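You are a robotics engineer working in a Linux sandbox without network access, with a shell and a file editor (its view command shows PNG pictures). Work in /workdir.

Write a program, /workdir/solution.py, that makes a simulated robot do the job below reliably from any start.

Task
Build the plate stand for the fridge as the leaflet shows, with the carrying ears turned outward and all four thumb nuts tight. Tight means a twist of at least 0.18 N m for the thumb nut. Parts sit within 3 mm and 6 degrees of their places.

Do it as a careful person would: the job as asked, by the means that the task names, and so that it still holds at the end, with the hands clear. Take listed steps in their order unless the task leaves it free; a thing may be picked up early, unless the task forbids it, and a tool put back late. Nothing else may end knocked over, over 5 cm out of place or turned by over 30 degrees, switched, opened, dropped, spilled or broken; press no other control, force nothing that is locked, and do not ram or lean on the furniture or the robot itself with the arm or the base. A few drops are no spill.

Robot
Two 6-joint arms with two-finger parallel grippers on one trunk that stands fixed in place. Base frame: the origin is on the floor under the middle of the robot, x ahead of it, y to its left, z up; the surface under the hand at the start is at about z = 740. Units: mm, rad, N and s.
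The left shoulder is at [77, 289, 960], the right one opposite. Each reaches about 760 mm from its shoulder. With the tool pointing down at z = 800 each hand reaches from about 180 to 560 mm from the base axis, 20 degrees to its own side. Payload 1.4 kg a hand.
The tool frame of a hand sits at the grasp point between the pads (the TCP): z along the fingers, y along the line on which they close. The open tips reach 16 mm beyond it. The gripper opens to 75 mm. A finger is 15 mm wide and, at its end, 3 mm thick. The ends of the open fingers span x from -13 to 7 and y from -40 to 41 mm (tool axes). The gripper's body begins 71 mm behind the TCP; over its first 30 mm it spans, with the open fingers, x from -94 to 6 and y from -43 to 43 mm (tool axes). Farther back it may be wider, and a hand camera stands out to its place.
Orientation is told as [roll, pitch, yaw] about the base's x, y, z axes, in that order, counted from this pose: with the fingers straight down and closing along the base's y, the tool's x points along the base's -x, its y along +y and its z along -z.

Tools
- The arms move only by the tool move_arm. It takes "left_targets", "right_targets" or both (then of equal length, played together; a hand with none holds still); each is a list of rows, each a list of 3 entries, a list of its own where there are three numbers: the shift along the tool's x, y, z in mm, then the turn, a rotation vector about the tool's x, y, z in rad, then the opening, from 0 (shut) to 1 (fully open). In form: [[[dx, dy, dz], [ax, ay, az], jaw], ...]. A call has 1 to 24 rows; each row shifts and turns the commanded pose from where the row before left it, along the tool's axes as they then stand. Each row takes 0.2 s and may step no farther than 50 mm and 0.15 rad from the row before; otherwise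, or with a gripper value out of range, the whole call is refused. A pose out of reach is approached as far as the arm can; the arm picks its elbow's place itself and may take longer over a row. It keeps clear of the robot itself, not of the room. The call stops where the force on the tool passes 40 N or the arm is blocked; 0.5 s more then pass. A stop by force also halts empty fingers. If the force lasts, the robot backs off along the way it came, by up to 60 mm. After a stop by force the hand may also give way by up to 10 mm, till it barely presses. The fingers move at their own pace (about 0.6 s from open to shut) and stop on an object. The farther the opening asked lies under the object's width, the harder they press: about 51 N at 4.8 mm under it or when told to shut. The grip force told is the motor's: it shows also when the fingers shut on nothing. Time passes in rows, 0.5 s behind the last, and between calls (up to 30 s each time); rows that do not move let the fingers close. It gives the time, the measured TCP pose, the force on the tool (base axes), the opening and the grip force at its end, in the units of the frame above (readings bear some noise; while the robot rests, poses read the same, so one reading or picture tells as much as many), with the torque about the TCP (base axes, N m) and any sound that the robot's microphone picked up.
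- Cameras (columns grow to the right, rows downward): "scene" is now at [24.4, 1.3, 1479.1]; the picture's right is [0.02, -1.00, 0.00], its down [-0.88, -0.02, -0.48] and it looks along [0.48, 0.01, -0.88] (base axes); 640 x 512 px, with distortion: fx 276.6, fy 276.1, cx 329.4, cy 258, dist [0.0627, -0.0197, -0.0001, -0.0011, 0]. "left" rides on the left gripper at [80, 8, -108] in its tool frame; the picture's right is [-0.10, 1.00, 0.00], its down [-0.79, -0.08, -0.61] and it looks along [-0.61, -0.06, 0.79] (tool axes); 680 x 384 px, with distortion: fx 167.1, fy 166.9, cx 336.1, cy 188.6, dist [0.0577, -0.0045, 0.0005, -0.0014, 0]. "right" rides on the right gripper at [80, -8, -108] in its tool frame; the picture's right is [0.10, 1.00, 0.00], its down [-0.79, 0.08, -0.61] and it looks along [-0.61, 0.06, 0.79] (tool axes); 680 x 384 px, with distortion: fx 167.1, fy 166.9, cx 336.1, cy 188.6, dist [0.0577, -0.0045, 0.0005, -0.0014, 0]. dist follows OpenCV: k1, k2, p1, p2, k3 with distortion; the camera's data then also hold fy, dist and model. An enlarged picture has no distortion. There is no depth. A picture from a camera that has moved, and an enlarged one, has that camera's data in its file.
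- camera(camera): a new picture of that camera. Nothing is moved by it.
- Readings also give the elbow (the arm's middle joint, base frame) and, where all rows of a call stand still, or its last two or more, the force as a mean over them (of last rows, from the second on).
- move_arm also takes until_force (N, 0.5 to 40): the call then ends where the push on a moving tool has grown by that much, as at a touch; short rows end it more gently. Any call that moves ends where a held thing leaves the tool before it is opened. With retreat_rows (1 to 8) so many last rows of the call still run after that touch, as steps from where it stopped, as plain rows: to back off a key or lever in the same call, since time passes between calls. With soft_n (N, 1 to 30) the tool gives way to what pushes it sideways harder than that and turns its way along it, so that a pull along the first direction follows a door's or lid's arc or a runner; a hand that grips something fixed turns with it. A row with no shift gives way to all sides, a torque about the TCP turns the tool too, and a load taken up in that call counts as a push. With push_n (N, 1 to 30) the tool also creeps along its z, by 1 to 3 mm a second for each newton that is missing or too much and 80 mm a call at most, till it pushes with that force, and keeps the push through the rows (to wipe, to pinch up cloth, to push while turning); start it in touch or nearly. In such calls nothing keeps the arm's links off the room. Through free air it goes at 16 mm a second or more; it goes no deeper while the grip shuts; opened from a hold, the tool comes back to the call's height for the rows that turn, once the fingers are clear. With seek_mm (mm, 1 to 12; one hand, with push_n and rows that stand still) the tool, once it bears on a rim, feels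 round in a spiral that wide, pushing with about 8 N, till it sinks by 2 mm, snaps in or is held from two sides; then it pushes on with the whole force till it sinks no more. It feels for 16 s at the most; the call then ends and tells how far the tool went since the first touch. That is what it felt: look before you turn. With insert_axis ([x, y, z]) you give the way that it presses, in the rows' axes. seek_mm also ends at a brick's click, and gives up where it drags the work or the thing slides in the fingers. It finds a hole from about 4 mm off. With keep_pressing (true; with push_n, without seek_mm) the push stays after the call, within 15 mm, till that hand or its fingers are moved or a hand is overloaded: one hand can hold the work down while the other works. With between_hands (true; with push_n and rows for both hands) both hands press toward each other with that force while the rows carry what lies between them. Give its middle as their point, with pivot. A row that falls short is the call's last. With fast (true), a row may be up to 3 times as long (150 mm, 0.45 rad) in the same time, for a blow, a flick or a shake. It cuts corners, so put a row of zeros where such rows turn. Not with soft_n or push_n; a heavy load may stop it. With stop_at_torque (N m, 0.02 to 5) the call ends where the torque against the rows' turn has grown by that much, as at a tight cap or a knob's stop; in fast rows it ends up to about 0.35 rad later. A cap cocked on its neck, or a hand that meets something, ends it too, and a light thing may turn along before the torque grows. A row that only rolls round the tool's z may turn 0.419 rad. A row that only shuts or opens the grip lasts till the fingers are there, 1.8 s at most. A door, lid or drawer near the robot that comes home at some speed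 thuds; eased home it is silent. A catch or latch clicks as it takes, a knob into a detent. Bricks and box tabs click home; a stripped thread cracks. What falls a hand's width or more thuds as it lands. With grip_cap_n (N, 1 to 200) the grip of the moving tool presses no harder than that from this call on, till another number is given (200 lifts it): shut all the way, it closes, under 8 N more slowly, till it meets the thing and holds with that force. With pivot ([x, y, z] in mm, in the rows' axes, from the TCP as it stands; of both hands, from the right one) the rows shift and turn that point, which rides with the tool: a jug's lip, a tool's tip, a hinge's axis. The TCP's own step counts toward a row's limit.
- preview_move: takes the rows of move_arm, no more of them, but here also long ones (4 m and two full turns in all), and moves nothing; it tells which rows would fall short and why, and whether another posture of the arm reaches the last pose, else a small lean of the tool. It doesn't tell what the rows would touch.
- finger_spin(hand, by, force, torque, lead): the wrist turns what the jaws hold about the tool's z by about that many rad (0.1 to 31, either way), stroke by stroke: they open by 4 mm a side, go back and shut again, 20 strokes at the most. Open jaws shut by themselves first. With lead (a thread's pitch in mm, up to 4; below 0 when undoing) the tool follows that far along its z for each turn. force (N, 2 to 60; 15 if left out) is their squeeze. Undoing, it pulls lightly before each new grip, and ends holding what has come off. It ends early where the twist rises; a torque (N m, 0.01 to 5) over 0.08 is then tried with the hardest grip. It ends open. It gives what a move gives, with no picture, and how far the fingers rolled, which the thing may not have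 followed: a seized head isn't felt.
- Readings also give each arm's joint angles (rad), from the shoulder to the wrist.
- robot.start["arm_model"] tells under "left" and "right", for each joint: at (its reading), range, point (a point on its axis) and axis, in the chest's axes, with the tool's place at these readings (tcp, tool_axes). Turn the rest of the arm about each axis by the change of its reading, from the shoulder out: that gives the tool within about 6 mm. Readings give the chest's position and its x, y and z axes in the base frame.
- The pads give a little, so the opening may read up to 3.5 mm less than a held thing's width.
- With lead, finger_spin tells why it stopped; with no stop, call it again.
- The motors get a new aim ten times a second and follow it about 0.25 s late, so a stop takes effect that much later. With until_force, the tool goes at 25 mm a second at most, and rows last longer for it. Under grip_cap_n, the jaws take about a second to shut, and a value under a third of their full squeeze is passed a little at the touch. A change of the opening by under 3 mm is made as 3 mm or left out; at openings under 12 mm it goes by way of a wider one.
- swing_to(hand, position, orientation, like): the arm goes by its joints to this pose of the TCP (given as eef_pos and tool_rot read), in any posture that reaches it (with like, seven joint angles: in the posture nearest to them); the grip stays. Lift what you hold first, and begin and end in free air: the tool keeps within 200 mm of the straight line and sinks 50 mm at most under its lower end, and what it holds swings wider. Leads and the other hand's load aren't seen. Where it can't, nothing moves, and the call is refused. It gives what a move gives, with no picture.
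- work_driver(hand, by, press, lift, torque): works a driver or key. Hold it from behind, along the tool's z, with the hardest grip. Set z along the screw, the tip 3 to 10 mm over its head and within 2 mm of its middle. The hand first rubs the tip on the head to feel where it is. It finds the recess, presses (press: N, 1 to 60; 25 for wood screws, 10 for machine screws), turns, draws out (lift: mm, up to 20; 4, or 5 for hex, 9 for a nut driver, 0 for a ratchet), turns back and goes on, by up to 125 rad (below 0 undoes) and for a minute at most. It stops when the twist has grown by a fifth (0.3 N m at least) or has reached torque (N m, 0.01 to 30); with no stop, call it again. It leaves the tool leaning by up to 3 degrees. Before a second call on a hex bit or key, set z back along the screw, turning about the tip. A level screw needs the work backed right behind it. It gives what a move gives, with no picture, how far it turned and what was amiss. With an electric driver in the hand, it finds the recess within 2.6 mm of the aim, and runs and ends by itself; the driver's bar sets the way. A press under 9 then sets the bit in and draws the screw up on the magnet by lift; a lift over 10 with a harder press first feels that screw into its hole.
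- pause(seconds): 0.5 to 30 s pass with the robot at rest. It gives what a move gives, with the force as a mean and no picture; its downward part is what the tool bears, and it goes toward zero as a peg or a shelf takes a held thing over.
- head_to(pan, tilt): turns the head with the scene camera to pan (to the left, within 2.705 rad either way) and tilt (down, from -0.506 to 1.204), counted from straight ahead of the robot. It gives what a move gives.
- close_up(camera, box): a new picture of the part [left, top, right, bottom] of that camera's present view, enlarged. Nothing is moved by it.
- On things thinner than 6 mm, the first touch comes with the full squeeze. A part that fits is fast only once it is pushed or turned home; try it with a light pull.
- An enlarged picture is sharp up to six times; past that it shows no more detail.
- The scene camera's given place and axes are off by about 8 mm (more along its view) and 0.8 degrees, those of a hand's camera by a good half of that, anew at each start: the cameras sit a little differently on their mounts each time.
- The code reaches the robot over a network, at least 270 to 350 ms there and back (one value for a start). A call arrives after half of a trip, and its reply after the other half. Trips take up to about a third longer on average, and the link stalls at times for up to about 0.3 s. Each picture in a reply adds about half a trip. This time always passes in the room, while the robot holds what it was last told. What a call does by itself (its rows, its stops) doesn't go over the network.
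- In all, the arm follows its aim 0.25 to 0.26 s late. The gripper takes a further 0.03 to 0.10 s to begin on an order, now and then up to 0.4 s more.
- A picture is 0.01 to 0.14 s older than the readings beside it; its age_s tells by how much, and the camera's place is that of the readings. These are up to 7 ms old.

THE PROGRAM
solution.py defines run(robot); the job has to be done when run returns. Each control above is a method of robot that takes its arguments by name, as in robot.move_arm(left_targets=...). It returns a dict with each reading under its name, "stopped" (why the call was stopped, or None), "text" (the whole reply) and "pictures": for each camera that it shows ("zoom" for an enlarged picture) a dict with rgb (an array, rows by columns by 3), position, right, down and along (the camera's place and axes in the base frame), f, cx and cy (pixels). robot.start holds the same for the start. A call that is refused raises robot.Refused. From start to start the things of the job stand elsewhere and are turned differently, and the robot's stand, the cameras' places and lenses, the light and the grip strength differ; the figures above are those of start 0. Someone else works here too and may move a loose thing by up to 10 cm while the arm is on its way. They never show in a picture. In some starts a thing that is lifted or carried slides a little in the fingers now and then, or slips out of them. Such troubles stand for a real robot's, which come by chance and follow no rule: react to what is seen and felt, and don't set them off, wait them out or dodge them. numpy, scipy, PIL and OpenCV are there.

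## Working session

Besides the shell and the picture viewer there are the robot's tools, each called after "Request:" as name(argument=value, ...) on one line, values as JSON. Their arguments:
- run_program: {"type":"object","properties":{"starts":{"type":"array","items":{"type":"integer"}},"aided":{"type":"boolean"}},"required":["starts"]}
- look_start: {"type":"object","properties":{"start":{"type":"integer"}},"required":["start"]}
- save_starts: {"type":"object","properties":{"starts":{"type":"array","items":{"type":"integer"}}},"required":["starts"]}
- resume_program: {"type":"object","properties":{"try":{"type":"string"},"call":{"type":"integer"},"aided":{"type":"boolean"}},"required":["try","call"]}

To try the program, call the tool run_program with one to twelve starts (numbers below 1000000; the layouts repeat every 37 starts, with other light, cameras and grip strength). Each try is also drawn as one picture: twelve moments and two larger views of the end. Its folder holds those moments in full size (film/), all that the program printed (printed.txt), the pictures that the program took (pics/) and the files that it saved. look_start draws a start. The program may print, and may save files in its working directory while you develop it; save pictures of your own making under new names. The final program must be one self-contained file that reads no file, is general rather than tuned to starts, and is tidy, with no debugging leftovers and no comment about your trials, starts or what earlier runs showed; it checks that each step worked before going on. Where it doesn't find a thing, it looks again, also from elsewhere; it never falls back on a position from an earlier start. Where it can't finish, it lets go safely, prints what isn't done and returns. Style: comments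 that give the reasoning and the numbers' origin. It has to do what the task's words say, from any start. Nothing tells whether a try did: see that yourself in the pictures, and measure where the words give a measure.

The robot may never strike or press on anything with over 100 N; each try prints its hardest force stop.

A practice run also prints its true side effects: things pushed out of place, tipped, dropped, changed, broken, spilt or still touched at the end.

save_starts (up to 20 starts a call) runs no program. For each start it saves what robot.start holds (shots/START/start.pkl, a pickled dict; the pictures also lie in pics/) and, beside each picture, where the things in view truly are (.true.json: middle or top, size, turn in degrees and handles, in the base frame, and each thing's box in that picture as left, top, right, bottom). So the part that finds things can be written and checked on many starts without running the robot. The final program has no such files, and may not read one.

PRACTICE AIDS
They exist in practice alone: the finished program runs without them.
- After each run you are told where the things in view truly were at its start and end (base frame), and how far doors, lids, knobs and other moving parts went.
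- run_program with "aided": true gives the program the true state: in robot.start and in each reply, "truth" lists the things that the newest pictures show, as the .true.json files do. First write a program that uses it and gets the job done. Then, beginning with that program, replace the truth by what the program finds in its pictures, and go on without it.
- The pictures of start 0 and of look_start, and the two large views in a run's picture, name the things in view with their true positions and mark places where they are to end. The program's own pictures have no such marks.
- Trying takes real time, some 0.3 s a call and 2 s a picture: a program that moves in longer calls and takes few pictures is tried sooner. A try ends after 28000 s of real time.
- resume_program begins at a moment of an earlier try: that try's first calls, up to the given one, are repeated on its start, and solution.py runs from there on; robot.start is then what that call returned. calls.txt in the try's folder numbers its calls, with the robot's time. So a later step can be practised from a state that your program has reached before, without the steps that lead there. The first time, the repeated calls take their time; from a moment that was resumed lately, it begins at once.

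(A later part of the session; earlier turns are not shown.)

```bash
cd /workdir; sed -n 1,370p p/80_job.py
```

```text
# --------------------------------------------------------------------------------------- job

PITCH = 1.25  # of the rods' M8 thread
RUN_DOWN = 38.5  # from the thread's start, a nut needs six turns to get to its ear (rad)
TIGHT = 0.18  # as the task asks (N m)
TWIST_DOUBT = 0.1  # by how much friction and noise can make a twist read too high
NUT_OPEN = 38.0  # the jaws' opening between strokes
OFF_NUT = 24.0  # raised by this much from a nut, the fingertips are 1 cm over the rod's end
HOVER = 5.0  # a part is lined up this far over the rod's end
STAND_POINTS = np.array([(1.12 * x, 1.65 * y, 0) for x, y in RODS] + [(x, y, ROD_TOP) for x, y in RODS])


def park_pose(arm):
    """Up and to the side, out of the head camera's view of the table."""
    return shift(330, 400 * arm.sign, 1170) @ turn(2, 0.3 * arm.sign) @ turn(1, -1.1) @ DOWN


class Job:
    def __init__(self, robot):
        self.rig = Rig(robot)
        self.cal, self.arms = self.rig.cal, self.rig.arms
        self.chart = None
        self.parts = []  # the loose ones
        self.seated = []  # (kind, pose in the stand's frame)
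        self.lined_up = None  # (arm, kind, place) while a part is over its rods
        self.started, self.to_turn = None, 0.0  # the place of a nut that isn't tight yet, and how far it has to go
        self.failed = []  # where a tool was in grips that came to nothing
        self.ghosts = []  # where a part seemed to be, but wasn't on a closer look
        self.searched = []  # the places at which a hand's camera has looked for missing parts
        self.surveyed = False  # whether nothing has been taken away since the head camera's last look

    # ---- what is where

    @property
    def group(self):
        return [(STAND.body, np.eye(4))] + [(kind.body, Y) for kind, Y in self.seated]

    @property
    def wanted(self):
        """How many parts of each kind must lie about."""
        gone = [kind for kind, _ in self.seated] + [arm.part.kind for arm in self.arms if arm.part]
        return {kind: count - gone.count(kind) for kind, count in KIT.items()}

    def stand_things(self):
        return [(body, self.cal.stand() @ Y) for body, Y in self.group]

    def loose(self, without=None):
        return [part.thing for part in self.parts if part is not without]

    def room(self, arm=None, without=None):
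        other = arm and self.rig.other(arm)
        return Room(self.chart, self.stand_things() + self.loose(without) + (self.in_hand(other) if arm else []), other)

    def in_hand(self, arm):
        return [(arm.part.kind.body, arm.pose @ inv(arm.hold))] if arm.part else []

    def take_in_stand(self, name, q, view, fit):
        if not self.cal.saw_stand(name, q, view.camera, fit):
            self.cal.move_stand(fit.X)
            self.cal.saw_stand(name, q, view.camera, fit)

    def survey(self):
        """Parks the arms and finds the stand and the loose parts with the head camera."""
        for arm in self.arms:
            self.park(arm)
        picture = self.rig.overview()
        view = self.rig.scene_view(picture)
        fit = view.fit(self.group, self.cal.stand(), LEVEL, others=self.loose()) if self.chart else None
        if fit is None or fit.good < SURE:
            fit = max(filter(None, (fit, find_stand(view, self.group[1:]))), key=lambda f: f.good)
            if fit.good < LIKELY:
                raise Trouble("the base isn't to be seen")
            self.cal.move_stand(fit.X)
        self.take_in_stand("scene", None, view, fit)
        view = self.rig.scene_view(picture)
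        self.chart = Chart(view, self.stand_things() + self.loose())
        more = {kind: count + (count > 0) * sum(g.kind is kind for g in self.ghosts) for kind, count in self.wanted.items()}
        found = search(view, self.chart, self.cal.stand(), self.stand_things(), more)
        # What a hand's camera has seen is known better, and may be hidden from the head.
        close = [part for part in self.parts if part.close]
        self.keep(close + [part for part in found if not any(part.is_near(other) for other in self.ghosts + close)])
        self.chart, self.surveyed = Chart(view, self.stand_things() + self.loose()), True

    def keep(self, parts):
        """Takes the first so many of each kind for the loose parts."""
        self.parts = [part for kind, count in self.wanted.items() for part in [p for p in parts if p.kind is kind][:count]]

    def look_closer(self, target):
        """Finds the parts round a point anew, with a hand's camera from as nearly above as it can get."""
        options = []
        for arm, distance in itertools.product(self.arms, (220, 300, 400)):
            for T in viewpoints(self.room(), arm, target, distance)[1]:
                sight = unit(put(T @ self.cal.mounts[arm.side], np.zeros(3)) - target)
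                options.append((np.arccos(sight[2]) + distance / 400 + angle_between(T, park_pose(arm)) / 8, arm, T))
        if not options:
            return
        _, arm, T = min(options, key=lambda option: option[0])
        self.go(arm, T, FULL)
        view = self.rig.look(arm, target + np.array([(x, y, 0) for x in (-110, 110) for y in (-110, 110)]), 200)
        afar = [p for p in self.parts if not view.inside(view.pixels(put(p.X, p.kind.corners))).mean() > 0.4]
        found = search(view, self.chart, self.cal.stand(), self.stand_things() + [p.thing for p in afar], self.wanted)
        found = [part for part in found if part.good > SEEN]
        for part in found:
            part.close = True
        rest = [p for p in self.parts if not any(p.is_near(part) for part in found)]
        self.keep(found + sorted(rest, key=lambda p: (p not in afar, -p.good)))

    def hunt(self):
        """Looks closer at the next piece of the table; the mats and what is behind things first. False if none is left."""
        targets = np.array([(x, y, TABLE) for x in (290, 460, 630) for y in np.arange(-480, 481, 160)])
        hiding = np.array([p.centre for p in self.parts] + [self.cal.stand()[:3, 3]])
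        odds = np.exp(-norm(targets[:, None] - hiding - (60, 0, 0), axis=2) / 120).sum(1) + self.chart.read(self.chart.mats, targets)
        for target in targets[np.argsort(-odds)]:
            if not any(norm(target - place) < 50 for place in self.searched):
                self.searched.append(target)
                self.look_closer(target)
                return True
        return False

    def see_stand(self, arm, view=None, also=()):
        """The stand's pose as a hand's camera sees it now."""
        view = view or self.rig.look(arm, put(self.cal.stand(), STAND_POINTS))
        others = [*also, *self.in_hand(arm), *hand_at(self.rig.other(arm).pose, self.rig.other(arm).opening)]
        fit = find_stand_again(view, self.group[1:], self.cal.stand(), others)
        if fit.good < LIKELY:
            raise Trouble("the base isn't where it was")
        # The parts in it have play, so the last word goes to its board and rods.
        others += [(body, fit.X @ Y) for body, Y in self.group[1:]]
        fit = view.fit(self.group[:1], fit.X, (3, 3, 3, 0.01, 0.01, 0.01), others=others, widths=(3, 2, 2))
        self.take_in_stand(arm.side, arm.read, view, fit)
        moved = self.cal.camera(arm.side, arm.read) @ inv(view.camera)
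        fit = view.fit(self.group[:1], fit.X, (1, 1, 1, 0.002, 0.002, 0.002), inv(moved) @ self.cal.stand(), others=others, widths=(2, 2))
        view.move(moved)
        return moved @ fit.X

    def see_part(self, arm, part):
        """Finds a loose part, and those next to it, anew in a hand's camera."""
        reach = part.centre + 30 * np.vstack([np.eye(3), -np.eye(3)])
        view = self.rig.look(arm, np.vstack([put(part.X, part.kind.corners), reach]), 120)
        near = [p for p in self.parts if p is not part and norm(p.centre - part.centre) < 70]
        for p in [*near, part]:
            others = self.stand_things() + self.loose(p)
            X, good = find_again(view, p, others, thorough=p is part)
            if good > (SURE if p is not part else SEEN if p.kind is NUT else LIKELY):
                p.X, p.close = X, p is part
            elif p is part:
                self.parts.remove(part)
                self.ghosts.append(part)
                raise Trouble(f"the {part.kind.name} isn't where it was")

    def see_hold(self, arm):
        """Measures how a part sits in the fingers."""
        self.check_hold(arm)
        kind, tool = arm.part.kind, arm.pose
        view = self.rig.look(arm, put(tool @ inv(arm.hold), kind.corners), 130)
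        fit = find_held(view, kind, tool, arm.hold)
        arm.hold = inv(fit.X) @ tool
        return fit

    def holds(self, arm):
        # The pads give, so a held thing may read up to 3.5 mm thin.
        return -4.5 < arm.opening - arm.grip.width < 3

    def check_hold(self, arm):
        if not self.holds(arm):
            name, arm.part = arm.part.kind.name, None
            raise Trouble(f"the {name} isn't in the hand as it should be")

    # ---- moves

    def go(self, arm, T, opening=None):
        """Takes a hand to T by a free way, once the other one is out of the way."""
        other = self.rig.other(arm)
        if other.jaw > 0 or other.part:
            self.park(other)
        self.travel(arm, T, opening)

    def travel(self, arm, T, opening=None):
        self.rig.get_in_step(arm)
        if opening is not None:
            arm.jaw = min(opening, FULL)
        goal = arm.solve(T)
        postures = None if np.isnan(goal).any() else self.room(arm).route(arm, goal)
        if postures is None:
            raise Trouble(f"the {arm.side} hand has no free way")
        arm.way_out = None
        self.rig.follow({arm: arm.sweep(postures)}, free=True)
        arm.way_out = T

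    def park(self, arm):
        if norm((arm.pose - park_pose(arm))[:3, 3]) > 40:
            self.travel(arm, park_pose(arm))

    def straight(self, arm, T, step=15.0, free=False):
        self.rig.follow({arm: arm.line(T, step)}, free)

    def approach(self, arm, T):
        """Goes straight to T in two moves; the first shows how the joints lag on this way."""
        near = T.copy()
        near[:3, 3] += 0.45 * (arm.pose - T)[:3, 3]
        self.straight(arm, near, free=True)
        self.straight(arm, T, 10)

    def begin(self):
        for arm in self.arms:
            self.rig.get_in_step(arm)
            # The hands start over the rods. Tipping them outward as they rise keeps them in reach.
            T = turn(1, -0.4) @ arm.pose
            T[:3, 3] = arm.pose[:3, 3] + (30, 0, 50)
            self.rig.follow({arm: arm.sweep([arm.solve(T), arm.solve(park_pose(arm))])}, free=True)
        self.rig.call("head_to", pan=0.0, tilt=1.03)

    def calibrate(self, arm):
        """Shows a hand's camera the stand from four postures that differ as much as they can."""
        q, T = viewpoints(self.room(), arm, put(self.cal.stand(), (0, 0, 80)), 340)
        lens, chosen, pictures = self.rig.lenses[arm.side], [], []
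        novelty = -norm(q - np.median(q, axis=0), axis=1)
        while len(chosen) < 4:
            chosen.append(novelty.argmax())
            novelty = norm((q[:, None] - q[chosen]) * [2, 2, 2, 1, 1, 0.5], axis=2).min(1)
        for k in sorted(chosen, key=lambda k: T[k, 2, 2]):
            self.go(arm, T[k], FULL)
            pictures.append(self.rig.snap(arm.side, lens["f"] * np.array([-1, -1, 1, 0.13]) + [lens["cx"], lens["cy"]] * 2))
            self.see_stand(arm, self.rig.hand_view(arm, pictures[-1]))
        self.cal.saw_fingertips(arm.side, pictures, arm.opening)

    # ---- the base

    def bring_stand_near(self):
        """Carries the base to where every nut can be reached from straight above."""
        while overreach(self.arms, self.cal.stand()) > 8:
            here = self.cal.stand()
            for goal, blockers in itertools.islice(stand_goals(self.chart, self.parts, self.arms, here), 30):
                plan = carry_plan(self.chart, [p.thing for p in self.parts if p not in blockers], self.group, self.arms, here, goal)
                if plan:
                    break
            else:
                raise Trouble("there is no way to bring the base into reach")
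            # Next to the finished stand, a part may be out of any hand's way.
            built = [(STAND.body, goal)] + [(kind.body, goal @ Y) for kind, places in STEPS for Y in places]
            blockers += [p for p in self.parts if norm(p.centre - goal[:3, 3]) < 330 and p not in blockers
                         and not can_take(Room(self.chart, built), self.arms, p) and can_take(self.room(without=p), self.arms, p)]
            if blockers:
                self.set_aside(blockers[0], [(STAND.body, X) for X in carried(here, goal, 0, (0.5, 1))])
            else:
                self.carry_stand(goal, *plan)
                self.survey()

    def carry_stand(self, goal, lift, holds):
        for arm, (hold, before, _) in holds.items():
            self.go(arm, self.cal.stand() @ before, 22)
            stand = self.see_stand(arm)
            self.approach(arm, stand @ hold)
            self.rig.set_jaws({arm: 0})
            if not 5 < arm.opening < 11:
                raise Trouble("a hand has missed its rod")
        here = self.cal.stand()
        rows = max(norm((goal - here)[:3, 3]), 130 * angle_between(here, goal)) / 9
        up = eased(lift / 8)
        way = np.array([*(shift(z=s * lift) @ here for s in up), *carried(here, goal, lift, eased(rows)),
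                        *(shift(z=(1 - s) * lift) @ goal for s in up)])
        try:
            self.rig.follow({arm: arm.solve(way @ hold) for arm, (hold, _, _) in holds.items()})
        except Trouble:
            # Stopped on the way: it is set down where it is.
            poses = [arm.pose @ inv(hold) for arm, (hold, _, _) in holds.items()]
            x, y, z = np.mean(poses, axis=0)[:3, 3]
            goal = shift(x, y, TABLE) @ turn(2, yaw_of(sum(poses)))
            way = np.array([shift(z=(1 - s) * (z - TABLE)) @ goal for s in up])
            self.rig.follow({arm: arm.solve(way @ hold) for arm, (hold, _, _) in holds.items()})
        finally:
            self.cal.move_stand(goal, 15)
            for arm, (_, _, after) in holds.items():
                arm.way_out = goal @ after
        self.rig.set_jaws({arm: 22 for arm in holds})
        for arm in holds:
            self.straight(arm, arm.way_out)
            self.travel(arm, park_pose(arm))

    # ---- parts

    def choose(self, kind, places):
        """The loose part of a kind that is easiest to bring to one of the places, the arm for it, and the way on."""
        options = []
        for part in self.parts:
            if part.kind is kind:
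                room = self.room(without=part)
                options.append((part, room, {arm: takes(room, arm, part, kind.grips, failed=self.failed).cost for arm in self.arms}))
        options = [o for o in options if np.isfinite(list(o[2].values())).any()]
        options.sort(key=lambda o: np.min(list(o[2].values())) + 3 * (1 - o[0].good))
        best = np.inf, None
        for part, room, take in options:
            onward = Onward(room, self.arms, kind, self.cal.stand(), places)
            if min((take[arm] + onward.cost[arm]).min() for arm in self.arms) > Onward.EASY:
                onward.allow_stops(self.shelves(kind))
            for arm in self.arms:
                if (take[arm] + onward.cost[arm]).min() < best[0]:
                    best = (take[arm] + onward.cost[arm]).min(), (part, arm, onward)
            if best[0] < Onward.EASY + Onward.STOP:
                break
        return best[1]

    def shelves(self, kind):
        """Places on the stand where a part can be put down for the other hand: for nuts, the upper bars."""
        bars = [Y for k, Y in self.seated if k is BAR and Y[2, 3] > LOWER_BARS + 10]
        return [Part(kind, self.cal.stand() @ Y @ shift(z=11)) for Y in bars if kind is NUT]

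    def pick(self, arm, part, onward):
        """Takes a part by the grip that costs least, with `onward` counted in for each."""
        grips, tried = part.kind.grips, []
        for _ in range(5):
            take = takes(self.room(without=part), arm, part, grips, failed=self.failed, tried=tried)
            g = (take.cost + onward).argmin()
            if np.isinf(take.cost[g] + onward[g]):
                raise Trouble(f"the {part.kind.name} can't be taken as it lies")
            plan, opening = take[g], grips[g].width + 14
            if tried and apart(plan["before"], arm.pose) < 30:
                break
            self.go(arm, plan["before"], opening)
            self.see_part(arm, part)
            tried.append(plan["tool"])
        else:
            raise Trouble(f"the {part.kind.name} looks different from each side")
        arm.jaw = opening
        self.failed.append(plan["tool"])
        part.close = self.surveyed = False
        self.approach(arm, plan["tool"])
        self.rig.set_jaws({arm: 0})
        self.parts.remove(part)
        self.has_taken(arm, part, grips[g], plan["tool"])
        arm.way_out = shift(z=LIFT) @ plan["tool"]
        self.straight(arm, arm.way_out, 10)
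        self.see_hold(arm)
        self.failed.pop()

    def has_taken(self, arm, part, grip, aimed):
        """Notes how a part is held: the jaws centre it and set it square, but leave the hand's other errors."""
        arm.part, arm.grip = part, grip
        arm.hold = grip.held @ twist(untwist(inv(aimed) @ arm.pose) * [1, 0, 1, 0, 1, 0])
        self.check_hold(arm)

    def hand_over(self, giver, onward):
        """Passes a part to the other hand in the air; that turns it over if need be."""
        taker, part = self.rig.other(giver), giver.part
        X, grip, hold = meeting(self.chart, self.stand_things() + self.loose(), giver, onward)
        self.go(giver, X @ giver.hold)
        giver.way_out = None
        self.see_hold(giver)
        X = giver.pose @ inv(giver.hold)
        self.travel(taker, X @ hold @ shift(z=-BACK), grip.width + 14)
        for back in (25, 0):
            view = self.rig.look(taker, put(X, part.kind.corners), 130)
            fit = find_in_air(view, part.kind, X, hand_at(giver.pose, giver.opening))
            if fit.good < LIKELY:
                raise Trouble(f"the {taker.side} hand doesn't see the {part.kind.name} that is held out")
            X = fit.X
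            self.straight(taker, X @ hold @ shift(z=-back), 8, free=back > 0)
        self.rig.set_jaws({taker: 0})
        self.has_taken(taker, part, grip, X @ hold)
        taker.way_out = None
        self.let_go(giver, giver.pose @ shift(z=-BACK))
        self.see_hold(taker)

    def let_go(self, arm, before):
        part, opening = arm.part, arm.grip.width + 9
        self.rig.set_jaws({arm: opening})
        arm.part, arm.way_out = None, before
        self.straight(arm, before, 12)
        return part
```

```bash
cd /workdir; sed -n 371,721p p/80_job.py
```

```text
    def best_stop(self, arm, stops):
        """How to put the held part on the stop that costs least, of some (spot, cost from there); or None."""
        room, grip, best = self.room(), arm.grip.as_held(arm.hold), (np.inf, None)
        for spot, rest in stops:
            down = takes(room, arm, spot, [grip], letting_go=True)
            if down.cost[0] + rest < best[0]:
                best = down.cost[0] + rest, down[0]
        return best[1]

    def put_down(self, arm, stops):
        plan = self.best_stop(arm, stops)
        if plan is None:
            raise Trouble(f"there is no place to put the {arm.part.kind.name} down")
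        self.go(arm, shift(z=LIFT) @ plan["tool"])
        self.see_hold(arm)
        T = plan["part"] @ arm.grip.release @ arm.hold
        self.straight(arm, shift(z=6) @ T, 10, free=True)
        # A millimetre too deep, so that it surely stands; the arm gives.
        self.straight(arm, shift(z=-1) @ T, 4)
        part = self.let_go(arm, plan["before"] @ inv(plan["tool"]) @ T)
        self.parts.append(Part(part.kind, plan["part"]))

    def set_aside(self, part, keep_free):
        """Puts a part that is in the way somewhere else."""
        room = self.room(without=part)
        places = spots(Room(self.chart, self.stand_things() + self.loose() + keep_free), part.kind, 10)
        options = []
        for arm in self.arms:
            onward = np.min([takes(room, arm, place, part.kind.grips, True).cost for place in places], axis=0)
            options.append(((takes(room, arm, part, part.kind.grips).cost + onward).min(), arm, onward))
        _, arm, onward = min(options, key=lambda o: o[0])
        self.pick(arm, part, onward)
        self.put_down(arm, [(place, 0.0) for place in places])

    def in_the_way(self, part):
        """A loose part that can be taken, and has to go before this one can; or None."""
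        def free(p, without):
            return can_take(Room(self.chart, self.stand_things() + [q.thing for q in self.parts if q not in without]), self.arms, p)

        near = sorted((p for p in self.parts if 0 < norm(p.centre - part.centre) < 280), key=lambda p: norm(p.centre - part.centre))
        if not free(part, [part, *near]):
            return None
        for p in near[::-1]:
            if free(part, [part, *(q for q in near if q is not p)]):
                near.remove(p)
        return next((p for p in near if free(p, [p])), None)

    def make_available(self, kind):
        """When no part of a kind can be taken: looks closer at one, clears the way to one, or looks for more."""
        if not self.surveyed:
            return self.survey()
        stuck = [part for part in self.parts if part.kind is kind]
        for part in stuck:
            if not part.close and not any(norm(part.centre - place) < 20 for place in self.searched):
                self.searched.append(part.centre)
                return self.look_closer(part.centre)
        for part in stuck:
            blocker = self.in_the_way(part)
            if blocker:
                return self.set_aside(blocker, [(part.kind.body, shift(x, y) @ part.X) for x in (-180, -90, 0) for y in (-60, 0, 60)])
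        if not self.hunt():
            self.ghosts, self.searched = [], []
            raise Trouble(f"no {kind.name} can be found and taken")

    def advance(self, kind, places):
        """Brings one part to one of the open places, or a stop nearer to it."""
        if self.started is not None:
            return self.screw_anew()
        places = self.open_places(kind, places)
        if not places:
            return None
        self.bring_stand_near()
        chosen = self.choose(kind, places)
        if chosen is None:
            return self.make_available(kind)
        part, arm, onward = chosen
        self.pick(arm, part, onward.cost[arm])
        for _ in range(2):
            room, grip = self.room(), arm.grip.as_held(arm.hold)
            way = min((fits(room, arm, kind, self.cal.stand(), place, [grip]) for place in places), key=lambda way: way.cost[0])
            if way.cost[0] < 3 * Onward.EASY:
                return self.seat(arm, way[0])
            onward.allow_stops(self.shelves(kind))
            if self.best_stop(arm, onward.stops):
                break
            self.hand_over(arm, onward.in_one_hand[self.rig.other(arm)])
            arm = self.rig.other(arm)
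        self.put_down(arm, onward.stops)

    def feel_down(self, arm, X, radius):
        """Lowers the held part to X and circles there, so that its holes find the rods if it bears on them."""
        swing = radius / ROD_X * (len(arm.part.kind.holes) > 1)
        poses = [shift(z=z) @ X for z in (7, 4, 2)]
        for k, size in enumerate(np.interp(range(15), (0, 4, 11, 14), (0.3, 1, 1, 0))):
            aside = radius * size * np.array([np.cos(k), np.sin(k)])
            poses.append(shift(*aside) @ X @ turn(2, 0.7 * swing * size * np.sin(1.5 * k)))
        path = arm.solve(np.array(poses) @ arm.hold)
        if np.isnan(path).any():
            raise Trouble(f"the {arm.side} hand's way is out of reach")
        self.rig.follow({arm: path})

    def seat(self, arm, plan):
        """Lines the held part up over its rods, lowers it and lets go."""
        kind, planned = arm.part.kind, self.cal.stand()
        Y = inv(planned) @ plan["part"]
        top = BOSS_TOP if kind is RING else ROD_TOP
        entry = top - Y[2, 3]
        self.go(arm, shift(z=plan["clear"]) @ plan["part"] @ arm.hold)
        self.lined_up, amend = (arm, kind, Y), np.zeros(3)
        self.see_hold(arm)
        stand = self.see_stand(arm)
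        if norm(put(stand, STAND_POINTS) - put(planned, STAND_POINTS), axis=1).max() > 12:
            raise Trouble("the base has been moved")

        def over(height):
            return stand @ shift(*amend) @ shift(z=height) @ Y @ arm.hold

        for radius in (1.2, 2.0, 3.0, 2.0, 3.0):
            self.straight(arm, over(entry + HOVER), 12, free=True)
            stand = self.see_stand(arm)
            arm.way_out = over(plan["clear"])
            # The arm gives about 1 mm for each newton, so 6 mm too deep is a light touch.
            self.feel_down(arm, over(entry - (10 if kind is NUT else 6)) @ inv(arm.hold), radius)
            if kind is not NUT:
                self.straight(arm, over(max(entry - 12, -2)), 4)
            self.cal.move_stand(self.cal.stand(), 1)
            self.see_hold(arm)
            stand = self.see_stand(arm)
            holes = put(inv(stand) @ arm.pose @ inv(arm.hold), kind.holes)
            # A hole that is lower than the rod's end, and not beside the rod, is on it.
            near = norm((holes - put(Y, kind.holes))[:, :2], axis=1).max() < 6
            if near and holes[:, 2].max() - amend[2] < top - {RING: 2.5, NUT: 3.5}.get(kind, 6):
                break
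            if near and kind in (SHORT, LONG, NUT):
                # It bears on the rod's end. That tells its distance from the camera better than its size does.
                ray = holes[0] - (inv(stand) @ self.cal.camera(arm.side, arm.read))[:3, 3]
                amend = ray * np.clip(holes[0, 2] - top, -2, 5) / min(ray[2], -0.6 * norm(ray))
            self.straight(arm, over(entry + HOVER + 8), 8)
            self.see_hold(arm)
        else:
            raise Trouble(f"the {kind.name} doesn't go on")
        if kind is NUT:
            self.has_seated(kind, Y)
            arm.part = None
            return self.screw(arm, arm.pose @ inv(arm.hold))
        self.straight(arm, over(plan["drop"] - 1), 10)
        self.let_go(arm, plan["before"] @ inv(plan["tool"]) @ over(plan["drop"]))
        if not self.is_seated(arm, kind, Y):
            raise Trouble(f"the {kind.name} isn't in its place")
        self.has_seated(kind, Y)

    def has_seated(self, kind, Y):
        self.seated.append((kind, Y))
        self.lined_up, self.searched = None, []
        if kind is NUT:
            self.started, self.to_turn = Y, RUN_DOWN

    def see_seat(self, arm, kind, Y):
        """Whether a hand's camera shows a part in its place from where it is."""
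        X = self.see_stand(arm, also=[(kind.body, self.cal.stand() @ Y)]) @ Y
        view = self.rig.look(arm, put(X, kind.corners), 130)
        fit = view.fit([(kind.body, np.eye(4))], X, (1, 1, 3, 0.01, 0.01, 0.01), others=self.stand_things(), widths=(8, 6, 4, 3, 2, 2))
        # Besides its play on the rod, a part seems up to 2 mm off along the line of sight.
        off = kind.centre(fit.X) - kind.centre(X)
        return fit.count > 40 and fit.good > LIKELY and norm(off[:2]) < 3.5 and -4 < off[2] < 2.5

    def is_seated(self, arm, kind, Y, look_here=True):
        """Looks for a part in its place; if it doesn't show, then also from the two sides that show most of it."""
        self.cal.move_stand(self.cal.stand(), 1)
        if look_here and self.see_seat(arm, kind, Y):
            return True
        X, things = self.cal.stand() @ Y, self.stand_things()
        self.parts.append(Part(kind, X))
        try:
            _, T = viewpoints(self.room(), arm, kind.centre(X), 220)
            eyes = (T @ self.cal.mounts[arm.side])[:, :3, 3]
            shown = np.array([np.mean(~hidden(eye, put(X, kind.corners), things, -0.5)) for eye in eyes])
            # From straight above, a part's height doesn't show.
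            shown -= 0.5 * unit(eyes - kind.centre(X))[:, 2] ** 4
            for _ in range(min(2, len(T))):
                k = shown.argmax()
                self.go(arm, T[k], FULL)
                if self.see_seat(arm, kind, Y):
                    return True
                shown -= ramp(norm(eyes - eyes[k], axis=1), 200, 0)
            return False
        finally:
            self.parts.pop()

    # ---- nuts

    def see_nut(self, arm, X):
        """The nut between the fingers anew; it stays upright and turned as X is."""
        view = self.rig.look(arm, put(X, NUT.corners), 130)
        fit = find_held(view, NUT, arm.pose, inv(X) @ arm.pose)
        if fit.good < LIKELY or abs(arm.opening - NUT.grips[0].width) > 4.5:
            raise Trouble("the fingers have lost the nut")
        return shift(*(NUT.centre(fit.X) - NUT.centre(X))) @ X

    def turn_nut(self, arm, X, at, start, end, squeeze):
        """Goes back from an angle to the start with open jaws, grips the nut at X, and turns it clockwise to the end."""
        path, jaws = [], []
        if start != at:
            back = rolling(arm, X, at, start, 0.42)
            path, jaws = [arm.q, *back, back[-1], back[-1]], [NUT_OPEN] * (len(back) + 2)
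        # Leading it down by half a millimetre more for each rad makes the thread catch.
        forth = rolling(arm, X, start, end, 0.33, (PITCH / (2 * np.pi) + 0.5) * (end - start))
        self.rig.follow({arm: np.vstack([*path, forth])}, jaws=jaws + [0], fast=True, grip_cap_n=squeeze)

    def tighten(self, arm, X, at, start):
        """Turns on with the full grip in small steps; tells the greatest twist, and the angle reached.

        On a tight nut the pads slip at 0.1 to 0.6 N m, by where they are on its twelve flats,
        so the steps go on for a good flat. Each adds 0.15 N m at most.
        """
        most = 0.0
        for _ in range(13):
            self.turn_nut(arm, X, at, start, start + 0.05, 200)
            at = start = start + 0.05
            most = max(most, arm.torque - TWIST_DOUBT)
            if most > 1.5 * TIGHT:
                break
        return most, at

    def screw(self, arm, X):
        """Runs the nut at X, which the fingers are on, down its rod and tightens it."""
        X = upright(X)
        arm.way_out = shift(z=OFF_NUT) @ X @ NUT.grips[0].held
        (first, last), at, start = stroke(arm, X), 0.0, 0.0
        for _ in range(6):
            while self.to_turn > 0:
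                # So light a grip just slips when the nut gets home.
                self.turn_nut(arm, X, at, start, last, 10)
                self.to_turn -= last - start
                X, at, start = self.see_nut(arm, X), last, first
            most, at = self.tighten(arm, X, at, max(first, (first + last) / 2 - 0.35))
            height = (inv(self.see_stand(arm) @ self.started) @ X)[2, 3]
            if most > TIGHT:
                break
            self.to_turn, start = max(4.0, (height - 2) * 2 * np.pi / PITCH), first
        self.rig.set_jaws({arm: NUT_OPEN})
        arm.way_out = shift(z=OFF_NUT) @ arm.pose
        self.straight(arm, arm.way_out, 12)
        # The camera tells a nut's height to 2.5 mm.
        if most < TIGHT or height > 4:
            raise Trouble("a nut doesn't get tight on its ear")
        self.started, self.searched = None, []

    def screw_anew(self):
        """Takes hold of the nut that has been started, if it is still on its rod, and goes on with it."""
        Y, grip = self.started, NUT.grips[0]
        rest = [(kind, place) for kind, place in self.seated if place is not Y]
        things = [(STAND.body, self.cal.stand())] + [(kind.body, self.cal.stand() @ place) for kind, place in rest]
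        ways = {arm: fits(Room(self.chart, things + self.loose()), arm, NUT, self.cal.stand(), Y, [grip]) for arm in self.arms}
        arm = min(ways, key=lambda arm: ways[arm].cost[0])
        if np.isinf(ways[arm].cost[0]):
            raise Trouble("no hand gets at a nut that isn't tight")
        X = ways[arm][0]["part"]
        self.go(arm, shift(z=OFF_NUT + 6) @ X @ grip.held, NUT_OPEN)
        X = shift(z=3) @ self.see_stand(arm) @ inv(self.cal.stand()) @ X
        fit = find_in_air(self.rig.look(arm, put(X, NUT.corners), 130), NUT, X, [])
        if fit.good < SEEN:
            self.seated, self.started = rest, None
            raise Trouble("a nut has come off its rod")
        X = shift(*(NUT.centre(fit.X) - NUT.centre(X))) @ X
        self.approach(arm, X @ grip.held)
        self.rig.set_jaws({arm: 0}, 10)
        self.screw(arm, X)

    # ---- the whole

    def open_places(self, kind, places):
        """Those of a step's places that are still empty."""
        return [place for place in places
                if not any(k is kind and norm(kind.centre(Y) - kind.centre(place)) < 5 for k, Y in self.seated)]

    def back_out(self):
        """Takes the hands straight out of whatever they are in; only a well held part comes along."""
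        for arm in self.arms:
            if arm.part and not self.holds(arm):
                arm.part = None
            if not arm.part and arm.jaw == 0:
                self.rig.set_jaws({arm: max(arm.opening, arm.grip.width if arm.grip else 0) + 10})
            if arm.way_out is not None and apart(arm.way_out, arm.pose) > 10:
                T, arm.way_out = arm.way_out, None
                self.straight(arm, T, 10)

    def recover(self):
        """After a step has gone wrong: looks at the table anew and empties the hands."""
        self.back_out()
        self.survey()
        for arm in self.arms:
            if arm.part:
                self.lined_up = None
                self.put_down(arm, [(spot, 0.0) for spot in spots(self.room(), arm.part.kind, 20)] + [(arm.part, 30.0)])
        if self.lined_up:
            # A part that has slipped out over its rod may have slid into its place.
            (arm, kind, Y), self.lined_up = self.lined_up, None
            if kind is NUT or self.is_seated(arm, kind, Y, look_here=False):
                self.has_seated(kind, Y)
                self.survey()

    def persist(self, step, *arguments):
        """Does a step, anew after each setback."""
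        for attempt in range(6):
            try:
                if attempt:
                    self.recover()
                return step(*arguments)
            except SETBACKS as setback:
                last = setback
        raise last

    def assemble(self):
        for kind, places in STEPS:
            if self.open_places(kind, places) and kind in (RING, BAR, NUT):
                self.persist(self.survey)
            # Enough for each part to need two stops, a search and its way cleared.
            for _ in range(8 * len(places) + 20):
                if not self.open_places(kind, places) and self.started is None:
                    break
                self.persist(self.advance, kind, places)
            else:
                raise Trouble(f"the {kind.name} gets no nearer to its place")

    def build(self):
        try:
            self.persist(self.begin)
            self.persist(self.survey)
            for arm in self.arms:
                self.persist(self.calibrate, arm)
            self.assemble()
            self.persist(self.survey)
        except SETBACKS as setback:
            self.give_up(setback)
        else:
            print("The plate stand is built, and its four thumb nuts are tight.")

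    def give_up(self, setback):
        """Puts down what is held, takes the hands away, and tells what is left to do."""
        self.lined_up = None
        for step in (self.recover, self.back_out, *(functools.partial(self.park, arm) for arm in self.arms)):
            with contextlib.suppress(*SETBACKS):
                step()
        left = [f"{len(self.open_places(*step))} x {step[0].name}" for step in STEPS if self.open_places(*step)]
        print(f"Not finished, as {setback}. Still to fit: {', '.join(left) or 'nothing'}.",
              "One nut isn't tight." * (self.started is not None))


def run(robot):
    Job(robot).build()
```

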